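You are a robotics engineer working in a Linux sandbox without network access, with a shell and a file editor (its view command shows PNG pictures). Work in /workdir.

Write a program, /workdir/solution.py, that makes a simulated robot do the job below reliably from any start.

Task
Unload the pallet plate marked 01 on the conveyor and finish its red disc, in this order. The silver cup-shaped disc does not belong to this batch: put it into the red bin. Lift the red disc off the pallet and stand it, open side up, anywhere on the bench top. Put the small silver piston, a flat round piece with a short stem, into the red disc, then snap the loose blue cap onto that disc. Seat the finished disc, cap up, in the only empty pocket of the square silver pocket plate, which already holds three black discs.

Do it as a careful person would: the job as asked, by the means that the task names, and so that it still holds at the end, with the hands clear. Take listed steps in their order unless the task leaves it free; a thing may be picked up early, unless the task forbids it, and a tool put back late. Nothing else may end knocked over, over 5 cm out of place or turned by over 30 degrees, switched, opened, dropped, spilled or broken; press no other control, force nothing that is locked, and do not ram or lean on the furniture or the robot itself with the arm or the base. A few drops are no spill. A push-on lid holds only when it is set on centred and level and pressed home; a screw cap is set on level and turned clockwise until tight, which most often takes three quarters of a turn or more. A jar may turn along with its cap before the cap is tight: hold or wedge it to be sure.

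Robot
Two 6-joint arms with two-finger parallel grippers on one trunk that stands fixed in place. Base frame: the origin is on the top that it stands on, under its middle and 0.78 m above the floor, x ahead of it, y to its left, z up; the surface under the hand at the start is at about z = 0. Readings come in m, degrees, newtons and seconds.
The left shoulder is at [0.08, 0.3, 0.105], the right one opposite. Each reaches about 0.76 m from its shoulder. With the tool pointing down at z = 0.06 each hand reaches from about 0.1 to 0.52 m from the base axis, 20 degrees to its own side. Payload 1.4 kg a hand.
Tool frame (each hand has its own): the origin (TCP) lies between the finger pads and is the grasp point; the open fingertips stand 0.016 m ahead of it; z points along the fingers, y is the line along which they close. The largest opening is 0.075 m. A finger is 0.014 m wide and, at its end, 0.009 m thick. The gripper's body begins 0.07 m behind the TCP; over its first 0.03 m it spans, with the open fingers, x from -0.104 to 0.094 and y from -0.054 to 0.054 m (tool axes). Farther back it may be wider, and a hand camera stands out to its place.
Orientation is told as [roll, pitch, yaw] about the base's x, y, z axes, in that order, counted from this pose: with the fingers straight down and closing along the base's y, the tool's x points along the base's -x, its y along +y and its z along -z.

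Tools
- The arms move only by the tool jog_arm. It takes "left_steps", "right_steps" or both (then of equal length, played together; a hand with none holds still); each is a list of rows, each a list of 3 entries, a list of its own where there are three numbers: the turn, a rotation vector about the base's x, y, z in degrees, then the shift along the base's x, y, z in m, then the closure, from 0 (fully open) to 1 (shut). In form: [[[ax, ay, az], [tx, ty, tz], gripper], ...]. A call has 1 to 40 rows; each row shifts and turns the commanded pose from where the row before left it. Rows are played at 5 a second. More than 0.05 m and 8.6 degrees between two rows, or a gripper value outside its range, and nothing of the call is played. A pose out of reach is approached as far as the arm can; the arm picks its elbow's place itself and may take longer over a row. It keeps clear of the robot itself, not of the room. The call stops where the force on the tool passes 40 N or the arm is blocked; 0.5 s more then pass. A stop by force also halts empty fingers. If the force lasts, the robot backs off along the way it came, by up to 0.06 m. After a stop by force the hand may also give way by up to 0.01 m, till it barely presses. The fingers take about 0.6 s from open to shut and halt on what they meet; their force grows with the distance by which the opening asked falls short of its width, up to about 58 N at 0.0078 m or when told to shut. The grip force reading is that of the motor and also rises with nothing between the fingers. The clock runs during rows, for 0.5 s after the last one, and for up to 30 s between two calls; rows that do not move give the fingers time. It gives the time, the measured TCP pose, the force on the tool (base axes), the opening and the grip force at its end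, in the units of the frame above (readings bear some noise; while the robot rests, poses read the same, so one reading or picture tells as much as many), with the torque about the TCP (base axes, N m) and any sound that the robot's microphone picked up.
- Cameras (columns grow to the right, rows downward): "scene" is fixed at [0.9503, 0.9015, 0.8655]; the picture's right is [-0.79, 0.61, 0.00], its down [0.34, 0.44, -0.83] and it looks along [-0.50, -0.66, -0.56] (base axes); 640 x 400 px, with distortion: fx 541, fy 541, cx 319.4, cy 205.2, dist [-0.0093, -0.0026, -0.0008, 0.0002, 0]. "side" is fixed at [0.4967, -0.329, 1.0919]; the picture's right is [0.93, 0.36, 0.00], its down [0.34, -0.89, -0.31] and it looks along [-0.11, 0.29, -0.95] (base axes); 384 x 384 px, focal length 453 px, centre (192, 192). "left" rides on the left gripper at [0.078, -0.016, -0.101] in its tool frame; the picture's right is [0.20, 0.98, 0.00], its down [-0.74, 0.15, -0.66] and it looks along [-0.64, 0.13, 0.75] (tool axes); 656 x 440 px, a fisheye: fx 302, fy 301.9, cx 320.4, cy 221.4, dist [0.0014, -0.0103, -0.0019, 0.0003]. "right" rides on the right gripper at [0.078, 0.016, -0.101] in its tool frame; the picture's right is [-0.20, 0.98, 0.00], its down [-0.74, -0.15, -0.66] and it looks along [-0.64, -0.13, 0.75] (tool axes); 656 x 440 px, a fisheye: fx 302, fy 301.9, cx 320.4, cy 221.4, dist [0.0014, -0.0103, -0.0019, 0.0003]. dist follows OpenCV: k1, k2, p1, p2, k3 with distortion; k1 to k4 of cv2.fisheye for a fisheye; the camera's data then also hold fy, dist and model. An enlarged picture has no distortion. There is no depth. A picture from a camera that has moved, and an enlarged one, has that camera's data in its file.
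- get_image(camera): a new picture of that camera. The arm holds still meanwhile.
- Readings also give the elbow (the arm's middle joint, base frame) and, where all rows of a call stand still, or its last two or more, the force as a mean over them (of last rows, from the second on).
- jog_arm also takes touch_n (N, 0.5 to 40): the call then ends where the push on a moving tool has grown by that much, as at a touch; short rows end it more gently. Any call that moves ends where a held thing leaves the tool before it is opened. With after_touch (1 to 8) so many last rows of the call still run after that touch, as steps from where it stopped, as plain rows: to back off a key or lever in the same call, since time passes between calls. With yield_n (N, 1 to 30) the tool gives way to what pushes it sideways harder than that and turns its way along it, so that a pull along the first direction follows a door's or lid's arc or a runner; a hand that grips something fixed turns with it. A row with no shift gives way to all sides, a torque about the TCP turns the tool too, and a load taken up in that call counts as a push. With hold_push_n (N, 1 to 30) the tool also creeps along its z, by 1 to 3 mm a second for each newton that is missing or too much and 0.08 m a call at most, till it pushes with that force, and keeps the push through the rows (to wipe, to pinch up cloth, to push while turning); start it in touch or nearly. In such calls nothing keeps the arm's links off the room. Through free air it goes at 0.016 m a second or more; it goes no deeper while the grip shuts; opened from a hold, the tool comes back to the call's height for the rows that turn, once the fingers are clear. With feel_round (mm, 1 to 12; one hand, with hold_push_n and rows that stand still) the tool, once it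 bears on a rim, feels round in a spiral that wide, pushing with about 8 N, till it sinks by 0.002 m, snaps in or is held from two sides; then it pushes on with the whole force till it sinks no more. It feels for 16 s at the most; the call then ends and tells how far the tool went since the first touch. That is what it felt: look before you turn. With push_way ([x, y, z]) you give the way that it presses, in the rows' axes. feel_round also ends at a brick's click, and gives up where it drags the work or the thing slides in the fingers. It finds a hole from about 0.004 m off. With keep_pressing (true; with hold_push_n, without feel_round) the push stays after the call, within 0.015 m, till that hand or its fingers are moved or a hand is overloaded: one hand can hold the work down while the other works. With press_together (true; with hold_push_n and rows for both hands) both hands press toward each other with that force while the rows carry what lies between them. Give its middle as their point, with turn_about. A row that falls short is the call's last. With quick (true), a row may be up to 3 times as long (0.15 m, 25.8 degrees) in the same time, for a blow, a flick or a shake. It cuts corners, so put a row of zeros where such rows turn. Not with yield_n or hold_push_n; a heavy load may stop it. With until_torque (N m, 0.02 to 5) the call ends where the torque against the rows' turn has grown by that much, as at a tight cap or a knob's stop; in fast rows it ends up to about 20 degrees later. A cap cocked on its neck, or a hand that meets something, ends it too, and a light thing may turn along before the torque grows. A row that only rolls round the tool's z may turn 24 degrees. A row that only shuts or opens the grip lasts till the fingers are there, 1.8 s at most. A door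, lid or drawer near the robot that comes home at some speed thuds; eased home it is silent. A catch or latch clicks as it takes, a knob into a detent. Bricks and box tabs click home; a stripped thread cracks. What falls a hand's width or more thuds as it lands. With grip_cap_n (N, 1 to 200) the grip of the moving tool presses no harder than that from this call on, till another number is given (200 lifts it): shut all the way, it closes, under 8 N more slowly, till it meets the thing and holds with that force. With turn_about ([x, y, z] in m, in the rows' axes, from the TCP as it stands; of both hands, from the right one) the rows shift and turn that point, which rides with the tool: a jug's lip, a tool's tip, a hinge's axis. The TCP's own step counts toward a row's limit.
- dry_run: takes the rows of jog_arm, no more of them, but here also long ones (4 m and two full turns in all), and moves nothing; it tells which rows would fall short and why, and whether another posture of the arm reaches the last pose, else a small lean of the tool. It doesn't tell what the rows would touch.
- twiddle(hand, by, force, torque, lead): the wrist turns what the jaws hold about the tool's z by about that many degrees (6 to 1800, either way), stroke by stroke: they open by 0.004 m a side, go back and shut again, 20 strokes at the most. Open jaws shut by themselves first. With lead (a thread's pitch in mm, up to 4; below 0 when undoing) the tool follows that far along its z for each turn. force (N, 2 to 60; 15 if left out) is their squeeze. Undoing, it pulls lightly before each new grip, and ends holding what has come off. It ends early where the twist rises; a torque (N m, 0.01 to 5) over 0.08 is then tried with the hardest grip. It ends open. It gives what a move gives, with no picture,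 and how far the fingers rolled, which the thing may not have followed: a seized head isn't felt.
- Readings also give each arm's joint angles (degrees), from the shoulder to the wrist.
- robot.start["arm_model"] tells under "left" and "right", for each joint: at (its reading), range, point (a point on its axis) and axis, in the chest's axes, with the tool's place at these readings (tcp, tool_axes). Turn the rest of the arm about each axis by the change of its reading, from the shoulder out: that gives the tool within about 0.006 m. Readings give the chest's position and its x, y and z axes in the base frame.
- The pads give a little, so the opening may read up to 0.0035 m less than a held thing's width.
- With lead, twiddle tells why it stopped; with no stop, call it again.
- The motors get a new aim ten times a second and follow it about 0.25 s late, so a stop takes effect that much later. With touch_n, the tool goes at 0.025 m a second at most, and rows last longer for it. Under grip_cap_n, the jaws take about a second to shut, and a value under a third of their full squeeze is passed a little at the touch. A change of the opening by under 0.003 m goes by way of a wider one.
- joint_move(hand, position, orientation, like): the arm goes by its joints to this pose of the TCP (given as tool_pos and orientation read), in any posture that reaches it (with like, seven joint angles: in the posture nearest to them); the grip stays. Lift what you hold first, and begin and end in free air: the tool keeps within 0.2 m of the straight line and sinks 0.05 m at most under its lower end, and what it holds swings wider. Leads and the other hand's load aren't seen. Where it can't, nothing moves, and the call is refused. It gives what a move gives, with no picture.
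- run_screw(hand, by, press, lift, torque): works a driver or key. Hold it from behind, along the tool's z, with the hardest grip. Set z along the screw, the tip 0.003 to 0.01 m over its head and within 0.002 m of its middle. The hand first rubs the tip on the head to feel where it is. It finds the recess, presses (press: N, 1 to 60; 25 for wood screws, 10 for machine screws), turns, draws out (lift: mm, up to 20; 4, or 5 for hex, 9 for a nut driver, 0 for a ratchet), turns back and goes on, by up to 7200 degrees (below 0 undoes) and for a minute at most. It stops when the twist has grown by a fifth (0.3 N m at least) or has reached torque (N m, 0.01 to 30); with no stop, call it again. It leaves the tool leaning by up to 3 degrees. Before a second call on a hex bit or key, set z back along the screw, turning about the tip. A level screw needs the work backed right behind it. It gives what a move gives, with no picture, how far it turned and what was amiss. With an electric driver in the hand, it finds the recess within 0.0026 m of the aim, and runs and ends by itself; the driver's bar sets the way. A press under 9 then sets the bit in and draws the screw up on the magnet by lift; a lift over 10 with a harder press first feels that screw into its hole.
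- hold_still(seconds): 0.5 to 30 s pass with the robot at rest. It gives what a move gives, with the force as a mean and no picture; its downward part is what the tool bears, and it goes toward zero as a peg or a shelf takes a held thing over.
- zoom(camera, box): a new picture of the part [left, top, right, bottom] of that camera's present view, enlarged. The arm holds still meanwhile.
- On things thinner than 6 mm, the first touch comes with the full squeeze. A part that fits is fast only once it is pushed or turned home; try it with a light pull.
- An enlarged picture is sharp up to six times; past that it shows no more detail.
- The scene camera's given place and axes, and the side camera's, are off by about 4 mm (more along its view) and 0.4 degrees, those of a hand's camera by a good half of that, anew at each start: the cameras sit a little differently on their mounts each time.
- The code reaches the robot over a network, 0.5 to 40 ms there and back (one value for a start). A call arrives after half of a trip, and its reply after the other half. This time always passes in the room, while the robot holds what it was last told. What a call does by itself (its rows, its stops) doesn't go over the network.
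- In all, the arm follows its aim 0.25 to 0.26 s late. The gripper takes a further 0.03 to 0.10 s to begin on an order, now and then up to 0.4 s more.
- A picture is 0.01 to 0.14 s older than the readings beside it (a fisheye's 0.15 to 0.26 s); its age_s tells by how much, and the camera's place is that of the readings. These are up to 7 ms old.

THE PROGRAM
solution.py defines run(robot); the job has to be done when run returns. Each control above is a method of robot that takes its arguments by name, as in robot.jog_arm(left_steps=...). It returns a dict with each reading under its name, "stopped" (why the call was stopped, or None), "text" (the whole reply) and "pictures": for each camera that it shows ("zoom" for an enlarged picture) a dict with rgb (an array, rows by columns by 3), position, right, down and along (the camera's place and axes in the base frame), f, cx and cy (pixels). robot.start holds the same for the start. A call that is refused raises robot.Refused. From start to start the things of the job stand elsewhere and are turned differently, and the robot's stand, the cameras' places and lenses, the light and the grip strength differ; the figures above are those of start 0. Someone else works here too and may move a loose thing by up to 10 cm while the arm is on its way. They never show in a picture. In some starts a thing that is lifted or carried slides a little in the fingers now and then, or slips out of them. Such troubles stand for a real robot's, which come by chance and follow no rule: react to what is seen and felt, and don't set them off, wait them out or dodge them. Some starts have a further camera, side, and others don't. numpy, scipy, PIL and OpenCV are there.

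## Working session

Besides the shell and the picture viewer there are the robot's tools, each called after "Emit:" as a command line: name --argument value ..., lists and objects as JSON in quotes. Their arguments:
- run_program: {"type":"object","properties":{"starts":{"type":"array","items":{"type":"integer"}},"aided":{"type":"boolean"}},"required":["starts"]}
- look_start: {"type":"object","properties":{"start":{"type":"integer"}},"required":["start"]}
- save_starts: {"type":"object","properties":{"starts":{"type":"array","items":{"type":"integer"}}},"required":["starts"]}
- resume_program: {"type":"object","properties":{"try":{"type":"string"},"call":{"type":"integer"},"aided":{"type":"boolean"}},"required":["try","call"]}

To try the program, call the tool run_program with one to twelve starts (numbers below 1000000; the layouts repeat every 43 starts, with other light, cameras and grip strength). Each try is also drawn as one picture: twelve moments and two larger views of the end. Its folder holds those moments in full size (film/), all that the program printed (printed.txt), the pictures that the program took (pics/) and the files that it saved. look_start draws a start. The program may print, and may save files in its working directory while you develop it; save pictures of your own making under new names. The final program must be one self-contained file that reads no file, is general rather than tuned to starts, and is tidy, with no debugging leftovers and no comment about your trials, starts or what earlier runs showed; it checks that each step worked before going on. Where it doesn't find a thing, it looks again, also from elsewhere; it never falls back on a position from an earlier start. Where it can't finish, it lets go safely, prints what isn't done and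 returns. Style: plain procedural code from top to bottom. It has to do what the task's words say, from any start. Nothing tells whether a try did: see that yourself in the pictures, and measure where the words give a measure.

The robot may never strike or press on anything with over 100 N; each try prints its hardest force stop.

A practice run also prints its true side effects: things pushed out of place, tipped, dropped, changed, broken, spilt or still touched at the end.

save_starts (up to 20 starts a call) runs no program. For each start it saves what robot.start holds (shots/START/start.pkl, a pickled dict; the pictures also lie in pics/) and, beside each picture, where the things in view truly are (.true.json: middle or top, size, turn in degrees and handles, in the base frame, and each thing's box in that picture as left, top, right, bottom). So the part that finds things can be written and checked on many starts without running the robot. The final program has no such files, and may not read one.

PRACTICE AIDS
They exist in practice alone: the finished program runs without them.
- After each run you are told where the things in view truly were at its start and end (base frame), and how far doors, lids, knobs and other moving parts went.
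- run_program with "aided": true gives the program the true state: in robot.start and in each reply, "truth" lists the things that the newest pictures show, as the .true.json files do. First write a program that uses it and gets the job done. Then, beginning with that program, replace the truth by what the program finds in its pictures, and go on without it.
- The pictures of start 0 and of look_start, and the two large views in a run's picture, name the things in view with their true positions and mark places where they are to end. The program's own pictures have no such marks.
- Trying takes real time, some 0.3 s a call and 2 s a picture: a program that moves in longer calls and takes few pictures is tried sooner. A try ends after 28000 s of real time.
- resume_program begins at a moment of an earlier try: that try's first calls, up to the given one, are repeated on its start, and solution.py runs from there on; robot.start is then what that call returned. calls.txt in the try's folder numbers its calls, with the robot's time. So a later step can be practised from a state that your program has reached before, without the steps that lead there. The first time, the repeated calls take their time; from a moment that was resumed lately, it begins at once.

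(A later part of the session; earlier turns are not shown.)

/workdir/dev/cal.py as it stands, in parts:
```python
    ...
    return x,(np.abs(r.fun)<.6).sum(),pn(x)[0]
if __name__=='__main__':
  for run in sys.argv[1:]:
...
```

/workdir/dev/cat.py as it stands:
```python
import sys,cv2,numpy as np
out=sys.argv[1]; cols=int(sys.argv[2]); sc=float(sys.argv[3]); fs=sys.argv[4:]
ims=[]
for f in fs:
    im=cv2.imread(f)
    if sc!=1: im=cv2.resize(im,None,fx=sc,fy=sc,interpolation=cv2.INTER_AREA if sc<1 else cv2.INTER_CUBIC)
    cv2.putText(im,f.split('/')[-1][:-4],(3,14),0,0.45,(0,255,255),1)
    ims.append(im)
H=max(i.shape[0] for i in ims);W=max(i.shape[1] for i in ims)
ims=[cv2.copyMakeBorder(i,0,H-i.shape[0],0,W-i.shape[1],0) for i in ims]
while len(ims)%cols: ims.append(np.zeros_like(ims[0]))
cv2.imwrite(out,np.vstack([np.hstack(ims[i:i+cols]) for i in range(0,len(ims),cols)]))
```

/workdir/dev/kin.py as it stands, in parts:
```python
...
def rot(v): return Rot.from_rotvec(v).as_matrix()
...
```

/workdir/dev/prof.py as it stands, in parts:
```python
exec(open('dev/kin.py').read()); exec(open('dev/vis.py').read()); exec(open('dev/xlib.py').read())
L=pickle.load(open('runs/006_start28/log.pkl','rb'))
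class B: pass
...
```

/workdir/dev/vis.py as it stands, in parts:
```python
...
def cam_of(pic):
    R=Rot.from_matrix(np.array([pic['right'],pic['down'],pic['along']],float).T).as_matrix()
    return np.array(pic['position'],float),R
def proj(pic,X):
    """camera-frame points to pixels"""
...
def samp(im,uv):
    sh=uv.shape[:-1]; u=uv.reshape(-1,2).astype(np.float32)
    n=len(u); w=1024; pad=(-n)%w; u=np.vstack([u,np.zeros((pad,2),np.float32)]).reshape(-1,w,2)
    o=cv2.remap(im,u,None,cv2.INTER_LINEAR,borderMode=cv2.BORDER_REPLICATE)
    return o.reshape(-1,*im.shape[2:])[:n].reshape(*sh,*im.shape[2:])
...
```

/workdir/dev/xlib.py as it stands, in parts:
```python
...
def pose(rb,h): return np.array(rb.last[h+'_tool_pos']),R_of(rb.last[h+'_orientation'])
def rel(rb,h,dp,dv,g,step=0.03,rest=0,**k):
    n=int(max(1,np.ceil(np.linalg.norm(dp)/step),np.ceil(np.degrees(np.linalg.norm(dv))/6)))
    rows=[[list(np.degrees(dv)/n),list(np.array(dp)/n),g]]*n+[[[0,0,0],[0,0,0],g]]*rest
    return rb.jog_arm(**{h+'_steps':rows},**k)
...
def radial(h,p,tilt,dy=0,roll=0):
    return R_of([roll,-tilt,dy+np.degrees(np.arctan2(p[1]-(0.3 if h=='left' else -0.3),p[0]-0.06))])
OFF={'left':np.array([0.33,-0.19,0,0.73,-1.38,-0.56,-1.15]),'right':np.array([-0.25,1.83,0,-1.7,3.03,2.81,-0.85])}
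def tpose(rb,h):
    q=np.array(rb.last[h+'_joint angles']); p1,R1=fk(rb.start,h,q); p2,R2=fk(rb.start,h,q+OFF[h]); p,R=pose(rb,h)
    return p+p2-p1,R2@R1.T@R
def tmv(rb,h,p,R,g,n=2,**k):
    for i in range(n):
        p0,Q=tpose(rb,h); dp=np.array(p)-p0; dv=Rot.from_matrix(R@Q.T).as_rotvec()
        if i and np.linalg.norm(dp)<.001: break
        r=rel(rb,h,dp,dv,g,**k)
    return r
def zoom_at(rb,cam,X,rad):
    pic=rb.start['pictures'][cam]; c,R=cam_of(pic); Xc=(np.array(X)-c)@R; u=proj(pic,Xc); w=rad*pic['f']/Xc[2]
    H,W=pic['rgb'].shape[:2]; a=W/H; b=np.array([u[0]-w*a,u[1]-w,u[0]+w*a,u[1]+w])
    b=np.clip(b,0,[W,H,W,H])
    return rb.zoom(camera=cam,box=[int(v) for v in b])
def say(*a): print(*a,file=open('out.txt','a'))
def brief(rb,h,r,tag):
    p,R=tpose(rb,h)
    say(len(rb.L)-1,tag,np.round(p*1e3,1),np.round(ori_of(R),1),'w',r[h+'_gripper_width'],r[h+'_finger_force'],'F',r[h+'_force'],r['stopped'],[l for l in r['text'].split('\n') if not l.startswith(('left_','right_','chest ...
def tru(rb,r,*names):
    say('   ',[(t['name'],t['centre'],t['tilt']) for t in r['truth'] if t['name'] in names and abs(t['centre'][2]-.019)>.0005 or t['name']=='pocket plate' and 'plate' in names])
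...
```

View /workdir/tmp/a.png

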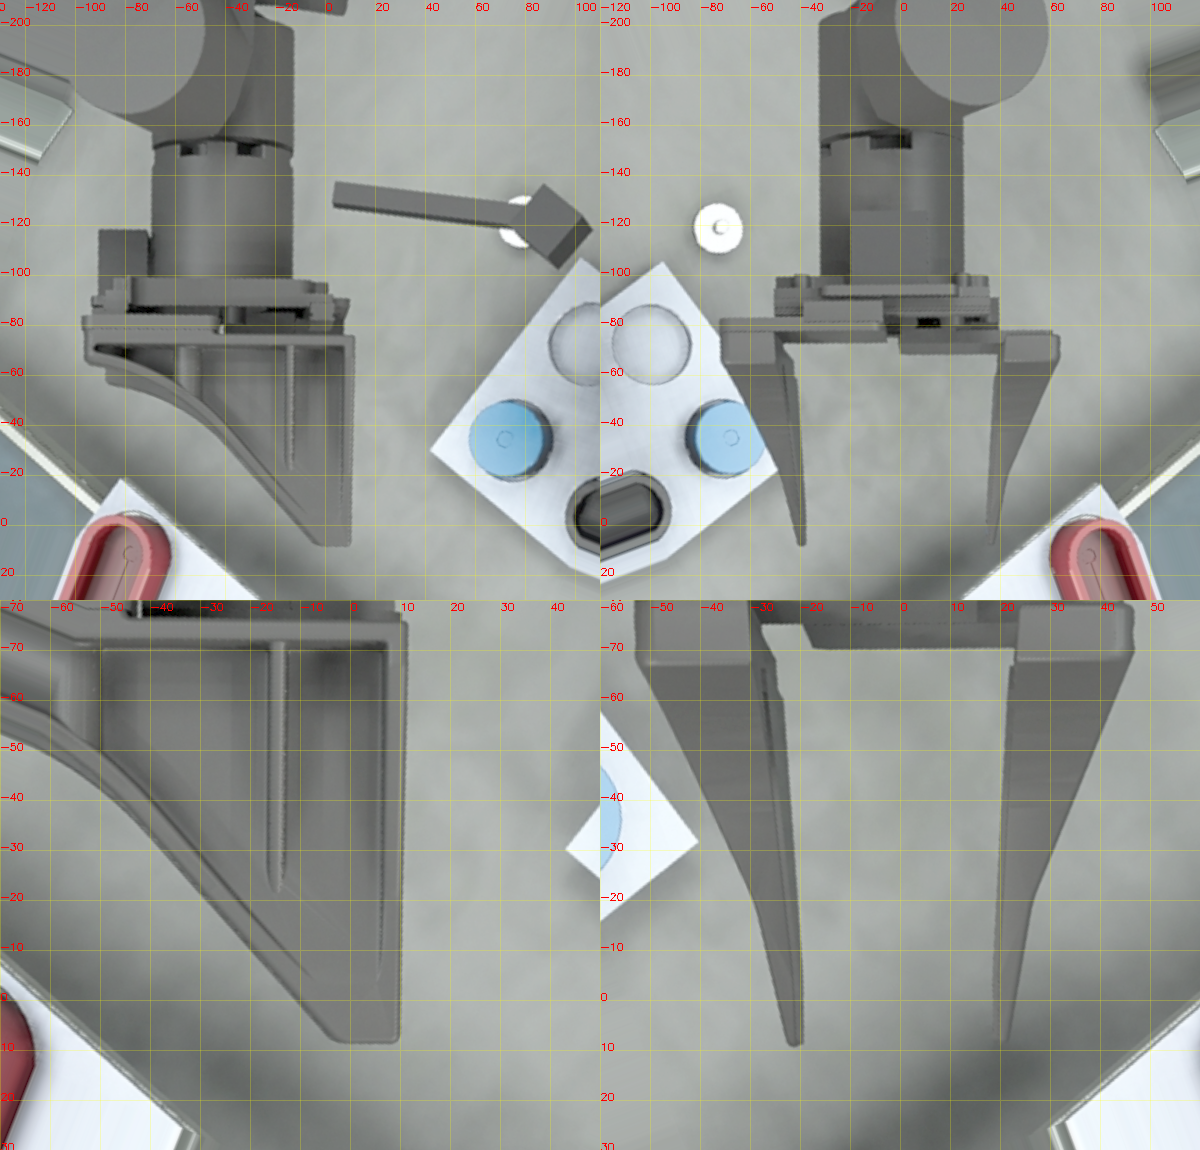

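```bash
cd /workdir; cat >> dev/xlib.py <<'E'
G=np.array([0,0,.009]); Z=np.array([0,0,1.]); O=np.zeros(3)
def gmv(rb,h,p,R,g,**k): return tmv(rb,h,np.array(p)-R@G,R,g,**k)
def W(w): return 1-w/.075
def hz(rb,h,box=(220,60,440,280)): return rb.zoom(camera=h,box=list(box))
def grip(rb,h,g,**k): return rel(rb,h,O,O,g,rest=4,**k)
E
cat > dev/x3.py <<'E'
def go(rb):
    h='right'; s=np.array([.564,-.015,.168]); R=radial(h,s,48); d=R[:,2]*[1,1,0]; d/=np.linalg.norm(d)
    gmv(rb,h,[0.38,-0.25,0.2],radial(h,[0.38,-0.25],40),0,n=1)
    gmv(rb,h,s-0.1*d+0.08*Z,R,0); rb.get_image(camera=h)
    gmv(rb,h,s-0.03*d+0.035*Z,R,0); rb.get_image(camera=h); hz(rb,h)
    r=gmv(rb,h,s,R,0,step=.01); brief(rb,h,r,'at silver'); hz(rb,h); zoom_at(rb,'scene',s,.06)
    r=grip(rb,h,1,grip_cap_n=25); brief(rb,h,r,'grip'); hz(rb,h)
    r=gmv(rb,h,s+.025*Z,R,1,step=.008,n=1); brief(rb,h,r,'lift'); tru(rb,hz(rb,h),'disc')
    gmv(rb,h,s+.04*Z-0.12*d,R,1,n=1)
    b=np.array([.405,-.27,0]); R=radial(h,b,35)
    gmv(rb,h,b+.12*Z,R,1); rb.get_image(camera=h)
    r=gmv(rb,h,b+.03*Z,R,1,step=.01); brief(rb,h,r,'bin'); tru(rb,zoom_at(rb,'side',b,.12),'disc')
    r=grip(rb,h,W(.055)); brief(rb,h,r,'open')
    gmv(rb,h,b+.15*Z,R,W(.055),n=1); tru(rb,rb.get_image(camera=h),'disc')
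    h='left'; s=np.array([.564,.111,.168]); R=radial(h,s,40); d=R[:,2]*[1,1,0]; d/=np.linalg.norm(d)
    gmv(rb,h,[0.38,0.25,0.2],radial(h,[0.38,0.25],40),0,n=1)
    gmv(rb,h,s-0.1*d+0.07*Z,R,0); rb.get_image(camera=h)
    gmv(rb,h,s-0.03*d+0.035*Z,R,0); hz(rb,h)
    r=gmv(rb,h,s,R,0,step=.01); brief(rb,h,r,'at red'); hz(rb,h); zoom_at(rb,'scene',s,.06)
    r=grip(rb,h,1,grip_cap_n=25); brief(rb,h,r,'grip'); hz(rb,h)
    r=gmv(rb,h,s+.025*Z,R,1,step=.008,n=1); brief(rb,h,r,'lift'); tru(rb,hz(rb,h),'disc')
    gmv(rb,h,s+.03*Z-0.12*d,R,1,n=1)
    b=np.array([.24,0.0,0]); R=radial(h,b,40)
    gmv(rb,h,b+.1*Z,R,1)
    r=gmv(rb,h,b+.03*Z,R,1,step=.015); brief(rb,h,r,'above'); tru(rb,hz(rb,h),'disc')
    r=rel(rb,h,-.02*Z,O,1,step=.002,touch_n=4); brief(rb,h,r,'touch'); tru(rb,hz(rb,h),'disc'); zoom_at(rb,'scene',b+[-.03,.03,.03],.09)
    r=grip(rb,h,0); brief(rb,h,r,'open')
    gmv(rb,h,b+.06*Z,R,0,n=1); tru(rb,hz(rb,h),'disc')
    R=radial(h,b,15); gmv(rb,h,b+[.03,-.05,.06],R,0,n=1); hz(rb,h,(220,0,440,220))
E
cat dev/kin.py dev/vis.py dev/xlib.py dev/x3.py > solution.py
```

```text
(no output)
```

Emit:
run_program --starts '[28]' --aided true

```text
start 28: the program ran to its end; ended at 52 s after 55 calls; force stops 0; side effects: none; picture: runs/007_start28/film.png
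truly, at the start (base frame, m): disc middle [0.564, -0.015, 0.161], turned 0.0 degrees; rejects bin middle [0.405, -0.27, 0.025], turned 131.0 degrees; disc middle [0.564, 0.111, 0.161], turned 0.0 degrees; work bench top [0.225, 0.4, 0.0], turned 0.0 degrees; piston middle [0.318, 0.094, 0.008], turned 139.0 degrees; silver plate second pocket top [0.347, 0.021, 0.008], turned 0.0 degrees; conveyor stop button middle [0.432, 0.399, 0.06], slid to -0.0 (shut 0.0, open 0.004); emergency stop middle [0.49, 0.399, 0.081], slid to 0.0 (shut 0.0, open 0.008); conveyor start button middle [0.432, 0.438, 0.06], slid to -0.0 (shut 0.0, open 0.004); belt speed dial middle [0.441, 0.485, 0.064], turned to 0.0 degrees (shut -45.0, open 45.0); parts scale middle [0.588, -0.35, 0.009], turned 0.0 degrees; cap middle [0.25, -0.172, 0.004], turned 0.0 degrees; destination switch middle [0.443, 0.553, 0.064], turned to -45.0 degrees (shut -45.0, open 45.0); disc middle [0.413, -0.045, 0.019], turned 0.0 degrees; disc middle [0.347, -0.045, 0.019], turned 0.0 degrees; main switch middle [0.496, 0.553, 0.064], turned to 90.0 degrees (shut 0.0, open 90.0)
truly, at the end (base frame, m): disc middle [0.406, -0.262, 0.016], turned -21.0 degrees; rejects bin middle [0.406, -0.269, 0.025], turned 131.0 degrees; disc middle [0.242, -0.007, 0.013], turned -42.0 degrees; work bench top [0.225, 0.4, 0.0], turned 0.0 degrees; piston middle [0.318, 0.094, 0.008], turned 139.0 degrees; silver plate second pocket top [0.347, 0.021, 0.008], turned 0.0 degrees; disc middle [0.347, -0.045, 0.019], turned 0.0 degrees; pocket plate middle [0.38, -0.012, 0.008], turned 0.0 degrees; cap middle [0.25, -0.172, 0.004], turned 0.0 degrees; disc middle [0.413, -0.045, 0.019], turned 0.0 degrees; cap middle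 [0.413, 0.021, 0.031], turned 0.0 degrees; disc middle [0.413, 0.021, 0.019], turned 0.0 degrees; parts scale middle [0.588, -0.35, 0.009], turned 0.0 degrees; parts scale tare button middle [0.64, -0.412, 0.019], slid to -0.0 (shut 0.0, open 0.002); pallet plate middle [0.595, 0.048, 0.13], turned -1.0 degrees
truly, parts that move: conveyor stop button slides from 0 (shut) to 4 (open) mm: -0 at the start, -0 to -0 on the way, -0 at the end; emergency stop slides from 0 (shut) to 8 (open) mm: 0 at the start, 0 to 0 on the way, 0 at the end; conveyor start button slides from 0 (shut) to 4 (open) mm: -0 at the start, -0 to -0 on the way, -0 at the end; belt speed dial turns from -45 (shut) to 45 (open) degrees: 0 at the start, 0 to 0 on the way, 0 at the end; destination switch turns from -45 (shut) to 45 (open) degrees: -45 at the start, -45 to -45 on the way, -45 at the end; main switch turns from 0 (shut) to 90 (open) degrees: 90 at the start, 90 to 90 on the way, 90 at the end; parts scale tare button slides from 0 (shut) to 2 (open) mm: -0 at the start, -0 to -0 on the way, -0 at the end
```

```bash
cd /workdir; R=runs/007_start28; cat $R/out.txt | tr -s ' '; python3 dev/cat.py tmp/a.png 5 0.5 $(ls $R/pics/*_zoom.png)
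```

```text
10 at silver [558.9 -18. 173.4] [ -0.2 -48.1 29.6] w 0.0751 0.1 F [-4.0, -3.2, -3.2] None []
13 grip [560.9 -19.7 173.6] [ -0.7 -48. 29.4] w 0.0394 20.8 F [-5.8, -2.7, -1.1] None []
15 lift [556.4 -17.5 197.1] [ 0.2 -48.1 29.5] w 0.0394 20.8 F [-4.5, -2.6, -3.9] None []
 [('disc', [0.558, -0.011, 0.185], 2), ('disc', [0.564, 0.111, 0.161], 0)]
22 bin [ 400.5 -270.3 36.1] [ -0.2 -35.3 5.2] w 0.0394 20.7 F [0.6, 0.5, -2.6] None []
 [('disc', [0.402, -0.262, 0.02], 13), ('disc', [0.564, 0.111, 0.161], 0)]
24 open [ 400.2 -270.8 36.1] [ -0.1 -35.2 5.1] w 0.0553 0.1 F [3.3, 0.0, -0.1] None []
 [('disc', [0.406, -0.262, 0.016], 0), ('disc', [0.564, 0.111, 0.161], 0)]
35 at red [560.2 111.7 175.7] [ 0.3 -40.3 -20.6] w 0.0749 0.0 F [-5.4, 2.6, -2.3] None []
38 grip [560. 112.6 174.1] [ -0. -39.9 -20.3] w 0.0385 26.7 F [4.2, -1.5, 2.3] None []
40 lift [558.7 113.2 200.7] [ -0. -40.3 -20.3] w 0.0385 26.7 F [-6.0, 2.1, -4.5] None []
 [('disc', [0.406, -0.262, 0.016], 0), ('disc', [0.563, 0.113, 0.188], 1)]
46 above [237. 4.5 36.9] [ -0. -40.4 -58.9] w 0.038 23.1 F [-0.8, 0.0, 1.0] None []
 [('disc', [0.406, -0.262, 0.016], 0), ('disc', [0.24, -0.005, 0.023], 1)]
48 touch [237.8 2.3 27.3] [ -0.1 -41. -58.6] w 0.038 23.6 F [1.4, -1.6, -0.6] stopped in row 8 (left hand): the force on the tool changed by as much as was asked; the commanded pose now lies on the row's line, as far along as the tool got ["stopped in row 8 (left hand): the force on the tool changed by as much as was asked; the commanded pose now lies on the row's line, as far along as the tool got"]
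 [('disc', [0.406, -0.262, 0.016], 0), ('disc', [0.242, -0.007, 0.013], 1)]
51 open [236.8 4.2 26.8] [ -0. -40.1 -58.6] w 0.0753 0.1 F [0.8, -0.5, -0.4] None []
 [('disc', [0.406, -0.262, 0.016], 0), ('disc', [0.242, -0.007, 0.013], 0)]
```

View /workdir/tmp/a.png

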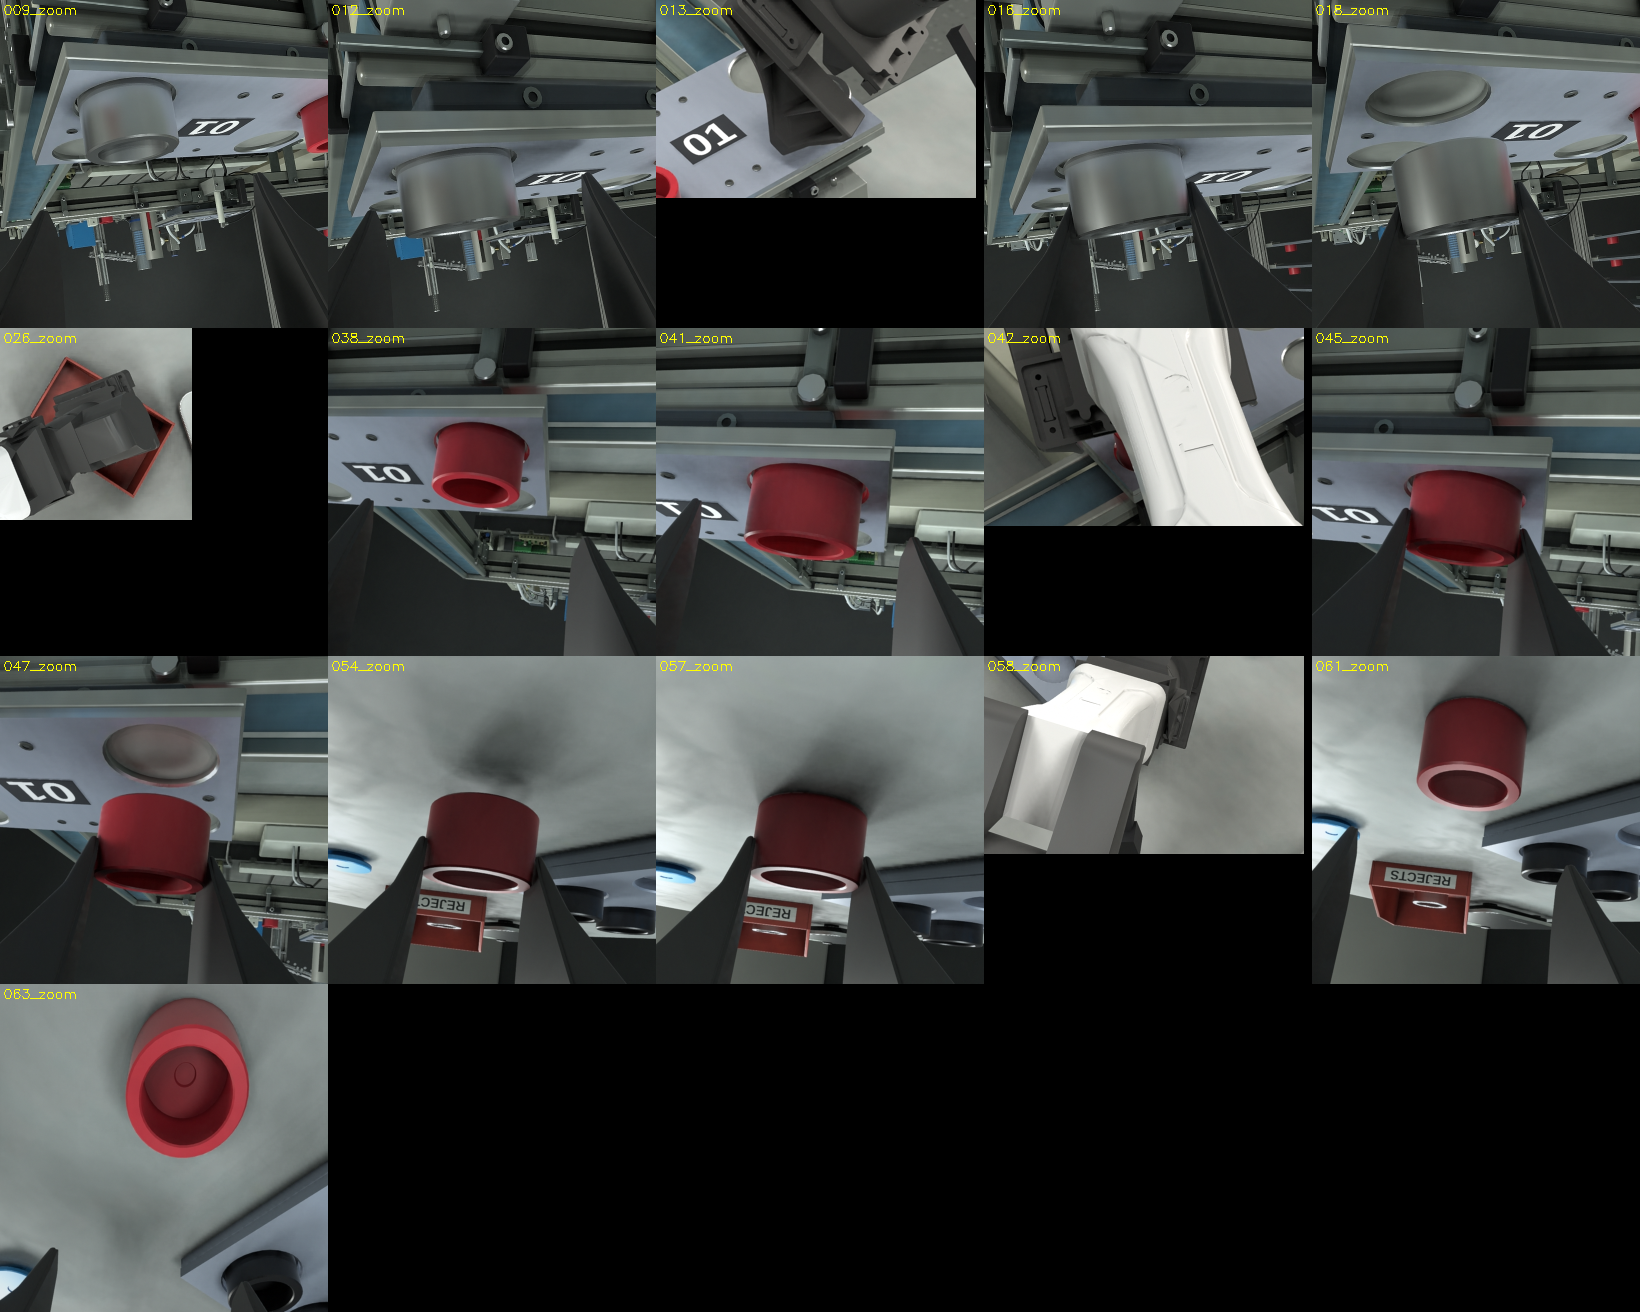

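```bash
cd /workdir; cat >> dev/xlib.py <<'E'
def resume(rb,s):
    st=pickle.load(open(f'/workdir/shots/{s}/start.pkl','rb')); rb.start=st
    rb.hold_still(seconds=.5)
E
cat > dev/x4.py <<'E'
def go(rb):
    resume(rb,28); B=(265,110,385,230)
    h='left'; s=np.array([.318,.094,.010]); R=radial(h,s,15)
    gmv(rb,h,s+[-.03,.03,.09],R,0,n=1)
    gmv(rb,h,s+.03*Z,R,W(.03)); hz(rb,h,(265,70,385,190))
    r=gmv(rb,h,s+.004*Z,R,W(.03),step=.01); brief(rb,h,r,'at piston'); hz(rb,h,B)
    r=grip(rb,h,1,grip_cap_n=15); brief(rb,h,r,'grip'); hz(rb,h,B)
    r=gmv(rb,h,s+.06*Z,R,1,step=.015,n=1); brief(rb,h,r,'lift'); tru(rb,hz(rb,h,B),'piston')
    b=np.array([.242,-.007,0]); R=radial(h,b,15)
    r=gmv(rb,h,b+.07*Z,R,1); r0=hz(rb,h,(265,70,385,190)); tru(rb,r0,'piston')
    pc=np.array([t['centre'] for t in r0['truth'] if t['name']=='piston'][0])
    r=rel(rb,h,b+.037*Z-pc,O,1,step=.01,rest=1); brief(rb,h,r,'hover'); tru(rb,hz(rb,h,B),'piston','disc')
    h='right'; s=np.array([.25,-.172,.009]); R=radial(h,s,15)
    gmv(rb,h,s+[0,-.03,.1],R,0,n=1)
    gmv(rb,h,s+.03*Z,R,W(.06)); hz(rb,h,(265,70,385,190))
    gmv(rb,h,s+.01*Z,R,W(.06)); 
    r=rel(rb,h,-.02*Z,O,W(.06),step=.002,touch_n=4); brief(rb,h,r,'touch'); hz(rb,h,B)
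    r=rel(rb,h,.002*Z,O,W(.06),rest=1); brief(rb,h,r,'back')
    r=grip(rb,h,1,grip_cap_n=12); brief(rb,h,r,'grip'); hz(rb,h,B)
    r=gmv(rb,h,s+.06*Z,R,1,step=.015,n=1); brief(rb,h,r,'lift'); tru(rb,hz(rb,h,B),'cap')
E
cat dev/kin.py dev/vis.py dev/xlib.py dev/x4.py > solution.py
```

```text
(no output)
```

Emit:
resume_program --try "runs/007_start28" --call 55 --aided true

```text
start 28: the program ran to its end; ended at 79 s after 30 calls; force stops 0; side effects: cap is still touched; piston is still touched; picture: runs/008_start28/film.png
truly, at the start (base frame, m): disc middle [0.564, -0.015, 0.161], turned 0.0 degrees; rejects bin middle [0.405, -0.27, 0.025], turned 131.0 degrees; disc middle [0.564, 0.111, 0.161], turned 0.0 degrees; work bench top [0.225, 0.4, 0.0], turned 0.0 degrees; piston middle [0.318, 0.094, 0.008], turned 139.0 degrees; silver plate second pocket top [0.347, 0.021, 0.008], turned 0.0 degrees; conveyor stop button middle [0.432, 0.399, 0.06], slid to -0.0 (shut 0.0, open 0.004); emergency stop middle [0.49, 0.399, 0.081], slid to 0.0 (shut 0.0, open 0.008); conveyor start button middle [0.432, 0.438, 0.06], slid to -0.0 (shut 0.0, open 0.004); belt speed dial middle [0.441, 0.485, 0.064], turned to 0.0 degrees (shut -45.0, open 45.0); parts scale middle [0.588, -0.35, 0.009], turned 0.0 degrees; cap middle [0.25, -0.172, 0.004], turned 0.0 degrees; destination switch middle [0.443, 0.553, 0.064], turned to -45.0 degrees (shut -45.0, open 45.0); disc middle [0.413, -0.045, 0.019], turned 0.0 degrees; disc middle [0.347, -0.045, 0.019], turned 0.0 degrees; main switch middle [0.496, 0.553, 0.064], turned to 90.0 degrees (shut 0.0, open 90.0)
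truly, at the end (base frame, m): disc middle [0.404, -0.26, 0.016], turned -25.0 degrees; rejects bin middle [0.406, -0.268, 0.025], turned 131.0 degrees; disc middle [0.241, -0.007, 0.013], turned -43.0 degrees; work bench top [0.225, 0.4, 0.0], turned 0.0 degrees; piston middle [0.242, -0.007, 0.035], turned 110.0 degrees; silver plate second pocket top [0.347, 0.021, 0.008], turned 0.0 degrees; cap middle [0.247, -0.175, 0.059], turned 0.0 degrees; disc middle [0.347, -0.045, 0.019], turned 0.0 degrees; pocket plate middle [0.38, -0.012, 0.008], turned 0.0 degrees; cap middle [0.413, 0.021, 0.031], turned 0.0 degrees; disc middle [0.413, 0.021, 0.019], turned 0.0 degrees; disc middle [0.413, -0.045, 0.019], turned 0.0 degrees; pallet plate middle [0.595, 0.048, 0.13], turned -1.0 degrees; parts scale middle [0.588, -0.35, 0.009], turned 0.0 degrees; conveyor stop button middle [0.432, 0.399, 0.06], slid to -0.0 (shut 0.0, open 0.004)
truly, parts that move: conveyor stop button slides from 0 (shut) to 4 (open) mm: -0 at the start, -0 to -0 on the way, -0 at the end; emergency stop slides from 0 (shut) to 8 (open) mm: 0 at the start, 0 to 0 on the way, 0 at the end; conveyor start button slides from 0 (shut) to 4 (open) mm: -0 at the start, -0 to -0 on the way, -0 at the end; belt speed dial turns from -45 (shut) to 45 (open) degrees: 0 at the start, 0 to 0 on the way, 0 at the end; destination switch turns from -45 (shut) to 45 (open) degrees: -45 at the start, -45 to -45 on the way, -45 at the end; main switch turns from 0 (shut) to 90 (open) degrees: 90 at the start, 90 to 90 on the way, 90 at the end; parts scale tare button slides from 0 (shut) to 2 (open) mm: -0 at the start, -0 to -0 on the way, -0 at the end
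```

```bash
cd /workdir; R=runs/008_start28; cat $R/out.txt | tr -s ' ' | cut -c1-150; F=($(ls $R/pics/*_zoom.png | tail -10)); python3 dev/cat.py tmp/a.png 3 0.8 ${F[0]} ${F[2]} ${F[4]} ${F[5]} ${F[7]} ${F[9]}
```

```text
7 at piston [316.8 95. 22.6] [ -0.1 -14.9 -38.7] w 0.0304 0.1 F [-1.3, 1.2, -1.3] None []
9 grip [316.6 95. 22.4] [ -0.1 -14.9 -38.7] w 0.0062 26.3 F [-0.3, -0.6, 0.9] None []
11 lift [318.2 94.7 77.5] [ -0.1 -14.8 -38.7] w 0.0062 25.8 F [0.3, 0.2, -2.3] None []
 [('piston', [0.318, 0.093, 0.062], 0)]
 [('piston', [0.239, -0.008, 0.063], 0)]
16 hover [242.5 -3.4 51.9] [ 0. -15.1 -59. ] w 0.0067 26.3 F [-0.5, 0.1, 1.8] None []
 [('disc', [0.404, -0.26, 0.016], 0), ('disc', [0.241, -0.007, 0.013], 0), ('piston', [0.242, -0.007, 0.036], 0)]
24 touch [ 249.1 -172. 20.8] [ -0.1 -15.1 33.7] w 0.0598 0.1 F [-0.2, 0.1, 1.8] stopped in row 5 (right hand): the force on the tool changed by as muc
26 back [ 250.1 -171.6 21.8] [ -0.1 -15.1 33.6] w 0.06 0.1 F [-0.1, 0.3, -0.7] None []
27 grip [ 250.4 -171.6 22.1] [ -0.1 -15.2 33.6] w 0.0386 12.9 F [1.1, 0.1, -0.1] None []
29 lift [ 246.9 -174.1 77.2] [ 0.3 -15.1 33.6] w 0.0386 12.4 F [-1.3, 0.4, -1.2] None []
 [('cap', [0.247, -0.175, 0.059], 1), ('cap', [0.413, 0.021, 0.031], 0)]
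```

View /workdir/tmp/a.png

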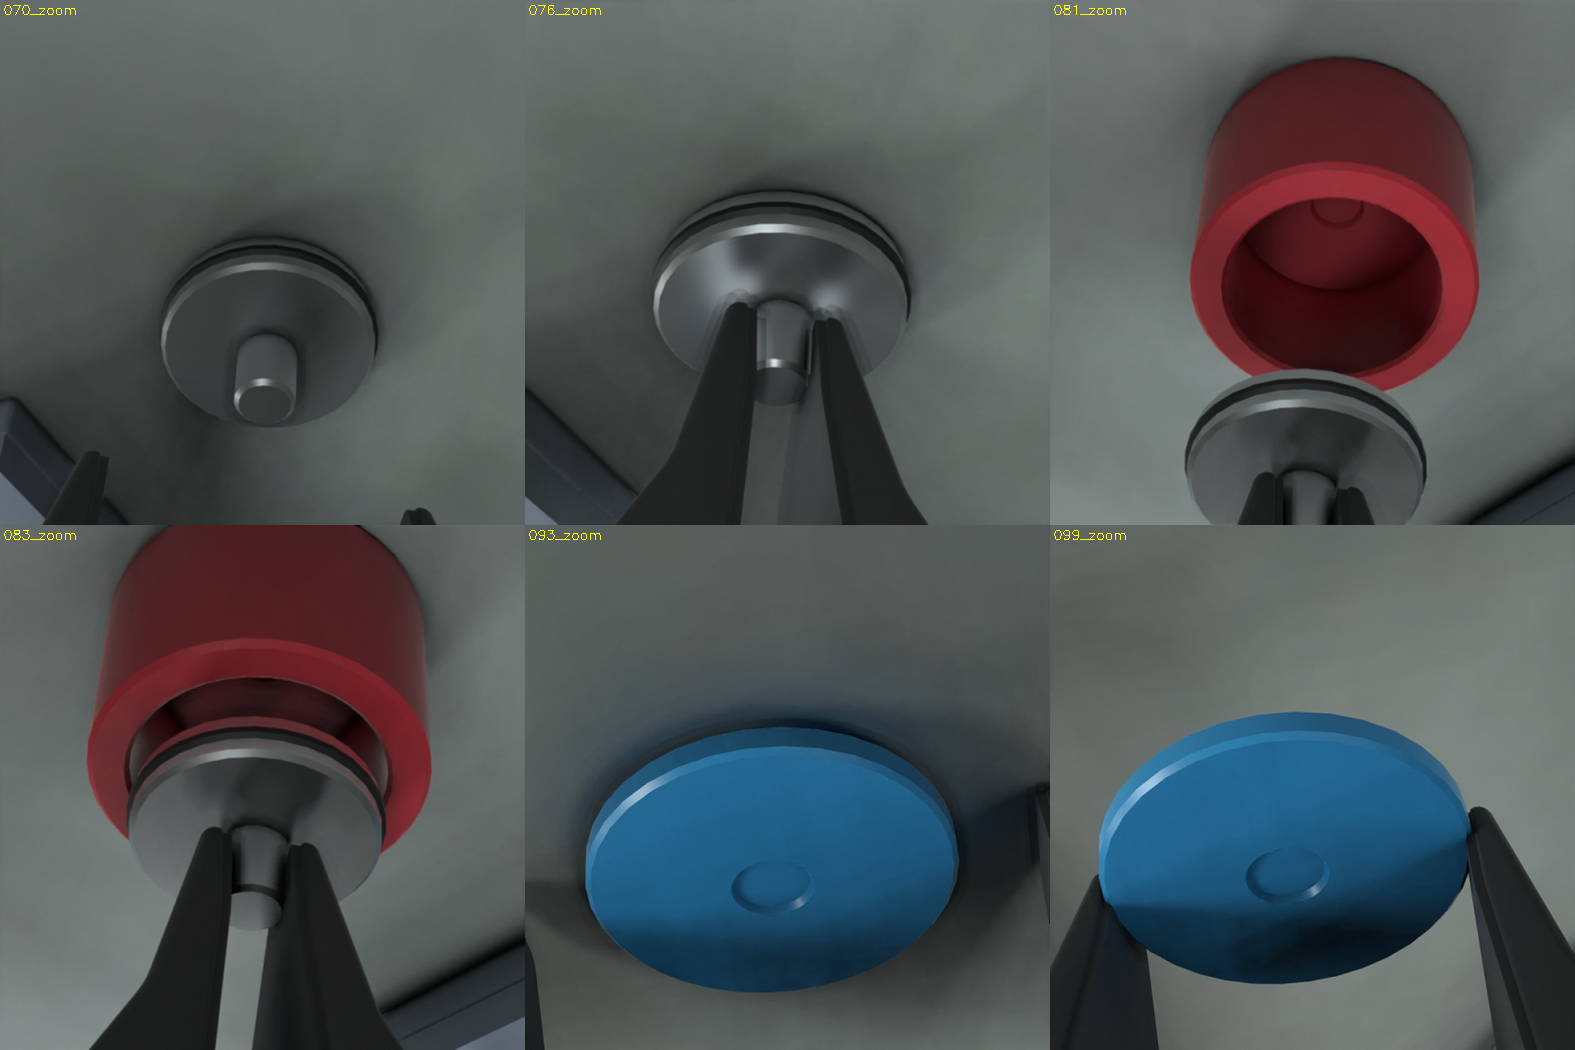

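```bash
cd /workdir; cat > dev/x5.py <<'E'
def go(rb):
    resume(rb,28); h='left'
    rel(rb,h,.03*Z,O,1,rest=2)
    p0,R=pose(rb,h); d=R[:,2]*[1,1,0]; d/=np.linalg.norm(d); l=np.cross(Z,d); F=np.c_[d,l,Z]
    def seq(tag,steps,**k):
        c=np.zeros(3); o=[]; p0=pose(rb,h)[0]
        for s in steps:
            c+=s; rel(rb,h,F@np.array(s)*1e-3,O,1,**k); o.append(' '.join(f'{v:.1f}' for v in (pose(rb,h)[0]-p0)@F*1e3-c))
        say(tag,' | '.join(o))
    for ax in range(3):
        e=np.eye(3)[ax]
        seq(f'ax{ax}',[e*.5]*8+[-e*.5]*8)
    seq('rest',[O]*3,rest=3)
    seq('desc',[-Z*3]*5+[Z*15]+[-Z*3]*5,step=.001)
    seq('updown',[Z*8,-Z*8]*4,step=.002)
    seq('lat',[np.array([0,5,0]),np.array([0,-5,0])]*4,step=.002)
    seq('rad',[np.array([5,0,0]),np.array([-5,0,0])]*4,step=.002)
E
cat dev/kin.py dev/vis.py dev/xlib.py dev/x5.py > solution.py; tail -3 runs/008_start28/calls.txt
```

```text
83 77.3 s zoom
84 78.7 s jog_arm
85 78.7 s zoom
```

Emit:
resume_program --try "runs/008_start28" --call 85

```text
start 28: the program ran to its end; ended at 162 s after 88 calls; force stops 0; side effects: cap is still touched; piston is still touched; picture: runs/009_start28/film.png
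truly, at the start (base frame, m): disc middle [0.564, -0.015, 0.161], turned 0.0 degrees; rejects bin middle [0.405, -0.27, 0.025], turned 131.0 degrees; disc middle [0.564, 0.111, 0.161], turned 0.0 degrees; work bench top [0.225, 0.4, 0.0], turned 0.0 degrees; piston middle [0.318, 0.094, 0.008], turned 139.0 degrees; silver plate second pocket top [0.347, 0.021, 0.008], turned 0.0 degrees; conveyor stop button middle [0.432, 0.399, 0.06], slid to -0.0 (shut 0.0, open 0.004); emergency stop middle [0.49, 0.399, 0.081], slid to 0.0 (shut 0.0, open 0.008); conveyor start button middle [0.432, 0.438, 0.06], slid to -0.0 (shut 0.0, open 0.004); belt speed dial middle [0.441, 0.485, 0.064], turned to 0.0 degrees (shut -45.0, open 45.0); parts scale middle [0.588, -0.35, 0.009], turned 0.0 degrees; cap middle [0.25, -0.172, 0.004], turned 0.0 degrees; destination switch middle [0.443, 0.553, 0.064], turned to -45.0 degrees (shut -45.0, open 45.0); disc middle [0.413, -0.045, 0.019], turned 0.0 degrees; disc middle [0.347, -0.045, 0.019], turned 0.0 degrees; main switch middle [0.496, 0.553, 0.064], turned to 90.0 degrees (shut 0.0, open 90.0)
truly, at the end (base frame, m): disc middle [0.404, -0.26, 0.016], turned -25.0 degrees; rejects bin middle [0.406, -0.268, 0.025], turned 131.0 degrees; disc middle [0.241, -0.007, 0.013], turned -43.0 degrees; work bench top [0.225, 0.4, 0.0], turned 0.0 degrees; piston middle [0.243, -0.005, 0.049], turned 118.0 degrees; silver plate second pocket top [0.347, 0.021, 0.008], turned 0.0 degrees; cap middle [0.247, -0.175, 0.06], turned 0.0 degrees; disc middle [0.347, -0.045, 0.019], turned 0.0 degrees; pocket plate middle [0.38, -0.012, 0.008], turned 0.0 degrees; cap middle [0.413, 0.021, 0.031], turned 0.0 degrees; disc middle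 [0.413, 0.021, 0.019], turned 0.0 degrees; disc middle [0.413, -0.045, 0.019], turned 0.0 degrees; pallet plate middle [0.595, 0.048, 0.13], turned -1.0 degrees; parts scale middle [0.588, -0.35, 0.009], turned 0.0 degrees; conveyor stop button middle [0.432, 0.399, 0.06], slid to -0.0 (shut 0.0, open 0.004)
truly, parts that move: conveyor stop button slides from 0 (shut) to 4 (open) mm: -0 at the start, -0 to -0 on the way, -0 at the end; emergency stop slides from 0 (shut) to 8 (open) mm: 0 at the start, 0 to 0 on the way, 0 at the end; conveyor start button slides from 0 (shut) to 4 (open) mm: -0 at the start, -0 to -0 on the way, -0 at the end; belt speed dial turns from -45 (shut) to 45 (open) degrees: 0 at the start, 0 to 0 on the way, 0 at the end; destination switch turns from -45 (shut) to 45 (open) degrees: -45 at the start, -45 to -45 on the way, -45 at the end; main switch turns from 0 (shut) to 90 (open) degrees: 90 at the start, 90 to 90 on the way, 90 at the end; parts scale tare button slides from 0 (shut) to 2 (open) mm: -0 at the start, -0 to -0 on the way, -0 at the end
```

```bash
cd /workdir; cat runs/009_start28/out.txt; cut -c1-200 runs/009_start28/calls.txt | sed -n '88,92p'
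```

```text
ax0 0.6 0.4 1.5 | 0.3 0.2 1.7 | 0.8 0.2 2.0 | 0.5 1.1 2.5 | 0.2 0.7 1.9 | 0.4 0.7 1.3 | -0.1 0.7 1.3 | 0.6 1.0 1.2 | 1.1 1.0 1.2 | 1.6 1.0 1.2 | 1.8 0.3 1.4 | 2.3 0.3 1.4 | 2.8 0.3 1.4 | 2.2 0.4 1.1 | 2.6 0.5 1.1 | 2.5 -0.1 1.7
ax1 -0.9 0.3 -0.9 | -1.1 0.4 -0.9 | -1.0 0.5 -0.8 | -1.0 0.0 -0.8 | -1.0 0.3 -0.8 | -1.0 -0.2 -0.8 | -1.1 0.4 -1.3 | -1.2 -0.1 -1.3 | -1.2 0.4 -1.2 | -1.1 0.3 -1.2 | -1.1 0.8 -1.1 | -1.1 1.3 -1.1 | -1.1 1.1 -0.8 | -1.1 1.2 -0.7 | -0.8 1.1 -0.9 | -0.7 0.9 -0.4
ax2 0.0 0.0 -0.5 | 0.6 -0.4 0.5 | 0.6 -0.4 0.1 | 0.3 -0.3 -0.3 | 0.3 -0.3 -0.8 | -0.5 -0.2 -0.9 | -0.4 -0.2 -1.3 | -0.1 -0.1 -1.1 | -0.1 -0.1 -0.5 | 0.0 0.0 0.0 | -0.0 0.1 0.3 | -1.2 0.5 0.2 | -1.8 -0.2 -0.3 | -1.6 -0.2 -0.1 | -1.6 -0.1 0.4 | -2.0 -0.1 0.2
rest -0.5 -0.2 -0.4 | -0.5 -0.2 -0.4 | -0.6 -0.2 -0.5
desc 0.0 0.4 -0.0 | 0.9 0.3 1.1 | 2.0 0.8 1.2 | 1.2 -0.1 0.7 | 1.5 0.4 1.0 | 2.6 0.3 -1.1 | 0.5 0.0 -0.3 | 1.5 0.3 1.1 | 1.1 -0.2 1.8 | 0.9 0.0 1.7 | 1.6 0.4 2.1
updown 1.1 0.2 -3.4 | -0.1 0.2 -1.1 | -0.1 -0.1 -3.2 | 0.1 -0.3 -1.1 | 0.8 -0.2 -3.1 | -0.0 -0.2 -0.6 | 0.4 -0.0 -2.9 | 0.2 -0.5 -1.0
lat -0.6 0.4 -0.9 | -1.0 1.6 -1.1 | -1.2 0.9 -1.5 | -1.0 0.3 -1.5 | 0.2 0.3 -0.4 | -0.2 0.9 -0.6 | -0.5 -0.2 -1.2 | -1.5 0.9 -1.9
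rad 0.8 -1.2 1.7 | 1.6 -0.7 1.0 | 2.3 -0.3 1.9 | 1.0 -0.8 0.8 | 1.7 -0.6 2.1 | 1.5 -0.4 0.5 | 0.7 -0.7 1.5 | 0.7 -0.4 0.1
88 81.4 s jog_arm
89 82.1 s jog_arm
90 82.9 s jog_arm
91 83.6 s jog_arm
92 84.3 s jog_arm
```

```bash
cd /workdir; cat > dev/unwrap.py <<'E'
exec(open('dev/kin.py').read()); exec(open('dev/vis.py').read()); exec(open('dev/xlib.py').read())
from scipy.optimize import least_squares
def zooms(run,s=28):
    L=pickle.load(open(run+'/log.pkl','rb'))
    class B: pass
    rb=B(); rb.start=pickle.load(open(f'shots/{s}/start.pkl','rb')); rb.last=dict(L[0][2]); Zs=[]
    for n,k,r in L:
        rb.last.update(r)
        if n=='zoom' and k['camera'] in OFF:
            h=k['camera']; pic=r['pictures']['zoom']; c,Rc=cam_of(pic); p,R=pose(rb,h); p2,R2=tpose(rb,h); Q=R2@R.T
            Zs.append((pic,p2+Q@(c-p),Q@Rc,r.get('truth')))
    return Zs
def frame(c,ax,eye):
    t=eye-c; u=t-ax*(t@ax); d=np.linalg.norm(u); u/=d; return u,np.cross(ax,u),d
def outl(sh,c,ax,eye):
    u,v,d=frame(c,ax,eye); P=[];T=[]
    for r,z,a0,a1 in sh['rings']:
        a=np.radians(np.arange(a0,a1+1,5.))[:,None]; P.append(c+ax*z*1e-3+r*1e-3*(np.cos(a)*u+np.sin(a)*v)); T.append(np.cos(a)*v-np.sin(a)*u)
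    for r,z0,z1 in sh.get('sides',[]):
        for s in(1,-1):
            a=s*np.arccos(r*1e-3/d); z=np.arange(z0,z1,1.5)[:,None]; P.append(c+ax*z*1e-3+r*1e-3*(np.cos(a)*u+np.sin(a)*v)); T.append(np.tile(ax,(len(z),1)))
    return np.vstack(P),np.vstack(T)
def fit(Zi,sh,c,chroma=1):
    pic,eye,Rc,_=Zi; im=np.log(cv2.GaussianBlur(pic['rgb'].astype(np.float32),(0,0),1.5)+10)
    im=np.dstack([im.mean(2)*(1-chroma*.95),im[...,0]-im[...,1],im[...,2]-im[...,1]])
    x=np.r_[c,0,0]; axf=lambda x: rot([x[3],x[4],0])@Z
    for R in (40,25,12,6,4,3):
        def pts(x): P,T=outl(sh,x[:3],axf(x),eye); return proj(pic,(P-eye)@Rc),proj(pic,(P+1e-4*T-eye)@Rc)
        u,d=pts(x); d=d-u; d/=np.linalg.norm(d,axis=1)[:,None]; n=np.c_[d[:,1],-d[:,0]]
        s=np.arange(-R-1,R+1.1,.5); pr=samp(im,u[:,None]+s[None,:,None]*n[:,None]); g=np.linalg.norm(pr[:,4:]-pr[:,:-4],axis=2); j=g.argmax(1)
        e=u+s[2:-2][j][:,None]*n; w=(j>0)&(j<g.shape[1]-1)&(u.min(1)>3)&(u.max(1)<652)
        r=least_squares(lambda x:np.r_[((pts(x)[0]-e)*n).sum(1)[w],x[3:]*(500 if R>12 else 20)],x,loss='cauchy',f_scale=R/5,x_scale=[1,1,1,30,30]); x=r.x
    return x[:3],axf(x),np.median(abs(r.fun))
def strip(Zi,c,ax,pts,ang=0):
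    """picture sampled along a profile polyline (mm) for angles around ang"""
    pic,eye,Rc,_=Zi; u,v,d=frame(c,ax,eye)
    r,z=pts; a=np.radians(ang+np.linspace(-40,40,160))[None,:,None]
    X=c+ax*z[:,None,None]*1e-3+r[:,None,None]*1e-3*(np.cos(a)*u+np.sin(a)*v)
    im=samp(pic['rgb'],proj(pic,(X-eye)@Rc))[:,:,::-1]; im=(255*(im/im.max())**.7).astype(np.uint8)
    val=r if np.ptp(r)>0 else z
    for k in range(int(np.ceil(val.min())),int(val.max())+1):
        y=np.abs(val-k).argmin(); cv2.line(im,(0,y),(70,y),(0,255,255),1); cv2.putText(im,str(k),(0,y),0,.35,(255,255,255))
    return im
if __name__=='__main__':
    Zs=zooms('runs/008_start28'); Z7=zooms('runs/007_start28')
    D={'rings':[(20,.5,-75,75),(19.95,24.3,105,255)],'sides':[(19.95,2,23)]}
    C={'rings':[(19.95,4,-75,75),(19.95,7.3,110,250)]}
    PS={'rings':[(14.2,4.3,110,250),(14.5,2.5,70,90),(14.5,2.5,-90,-70),(14.2,.5,-50,50)]}
    ims=[]; lin=lambda a,b: np.linspace(a,b,400); k=lambda v: np.full(400,float(v))
    for Zi in (Z7[-1],Zs[4]):
        c,ax,m=fit(Zi,D,np.array([.242,-.007,0])); print(c,ax,m)
        ims+=[strip(Zi,c,ax,(lin(13,23),k(25)),90),strip(Zi,c,ax,(lin(13,23),k(25)),0)]
    ims.append(strip(Z7[-1],*fit(Z7[-1],D,np.array([.242,-.007,0]))[:2],(k(15),lin(0,26)),180))
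    for Zi in (Zs[6],Zs[7]):
        c,ax,m=fit(Zi,C,np.array([.25,-.172,0])); print(c,ax,m)
    ims+=[strip(Zi,c,ax,(k(20),lin(0,10)),0),strip(Zi,c,ax,(lin(13,23),k(8)),90)]
    for Zi in (Zs[1],Zs[0]):
        c,ax,m=fit(Zi,PS,np.array([.318,.094,0]),0); print(c,ax,m)
    ims+=[strip(Zi,c,ax,(k(14.3),lin(-2,8)),0),strip(Zi,c,ax,(lin(8,18),k(5)),110)]
    cv2.imwrite('tmp/a.png',np.hstack(ims))
E
python3 dev/unwrap.py
```

```text
[ 0.24294868 -0.00498956  0.00195666] [ 0.01266081 -0.00236533  0.99991705] 0.06727639386536613
[ 0.24306508 -0.00460877  0.00061694] [ 0.00954689 -0.00614714  0.99993553] 0.4084506799651224
[ 0.24987857 -0.16944401  0.00337895] [-4.86345561e-04  9.01982302e-03  9.99959202e-01] 0.38469464576717444
[ 0.25016608 -0.16953328  0.00278368] [-0.00835621  0.00272905  0.99996136] 0.4116922565249511
[0.3192976  0.0945491  0.00077718] [1.43211467e-02 5.49362051e-05 9.99897446e-01] 0.44978293830903243
[0.3195421  0.09408084 0.00113605] [0.01163798 0.0061159  0.99991357] 0.43221826386080536
```

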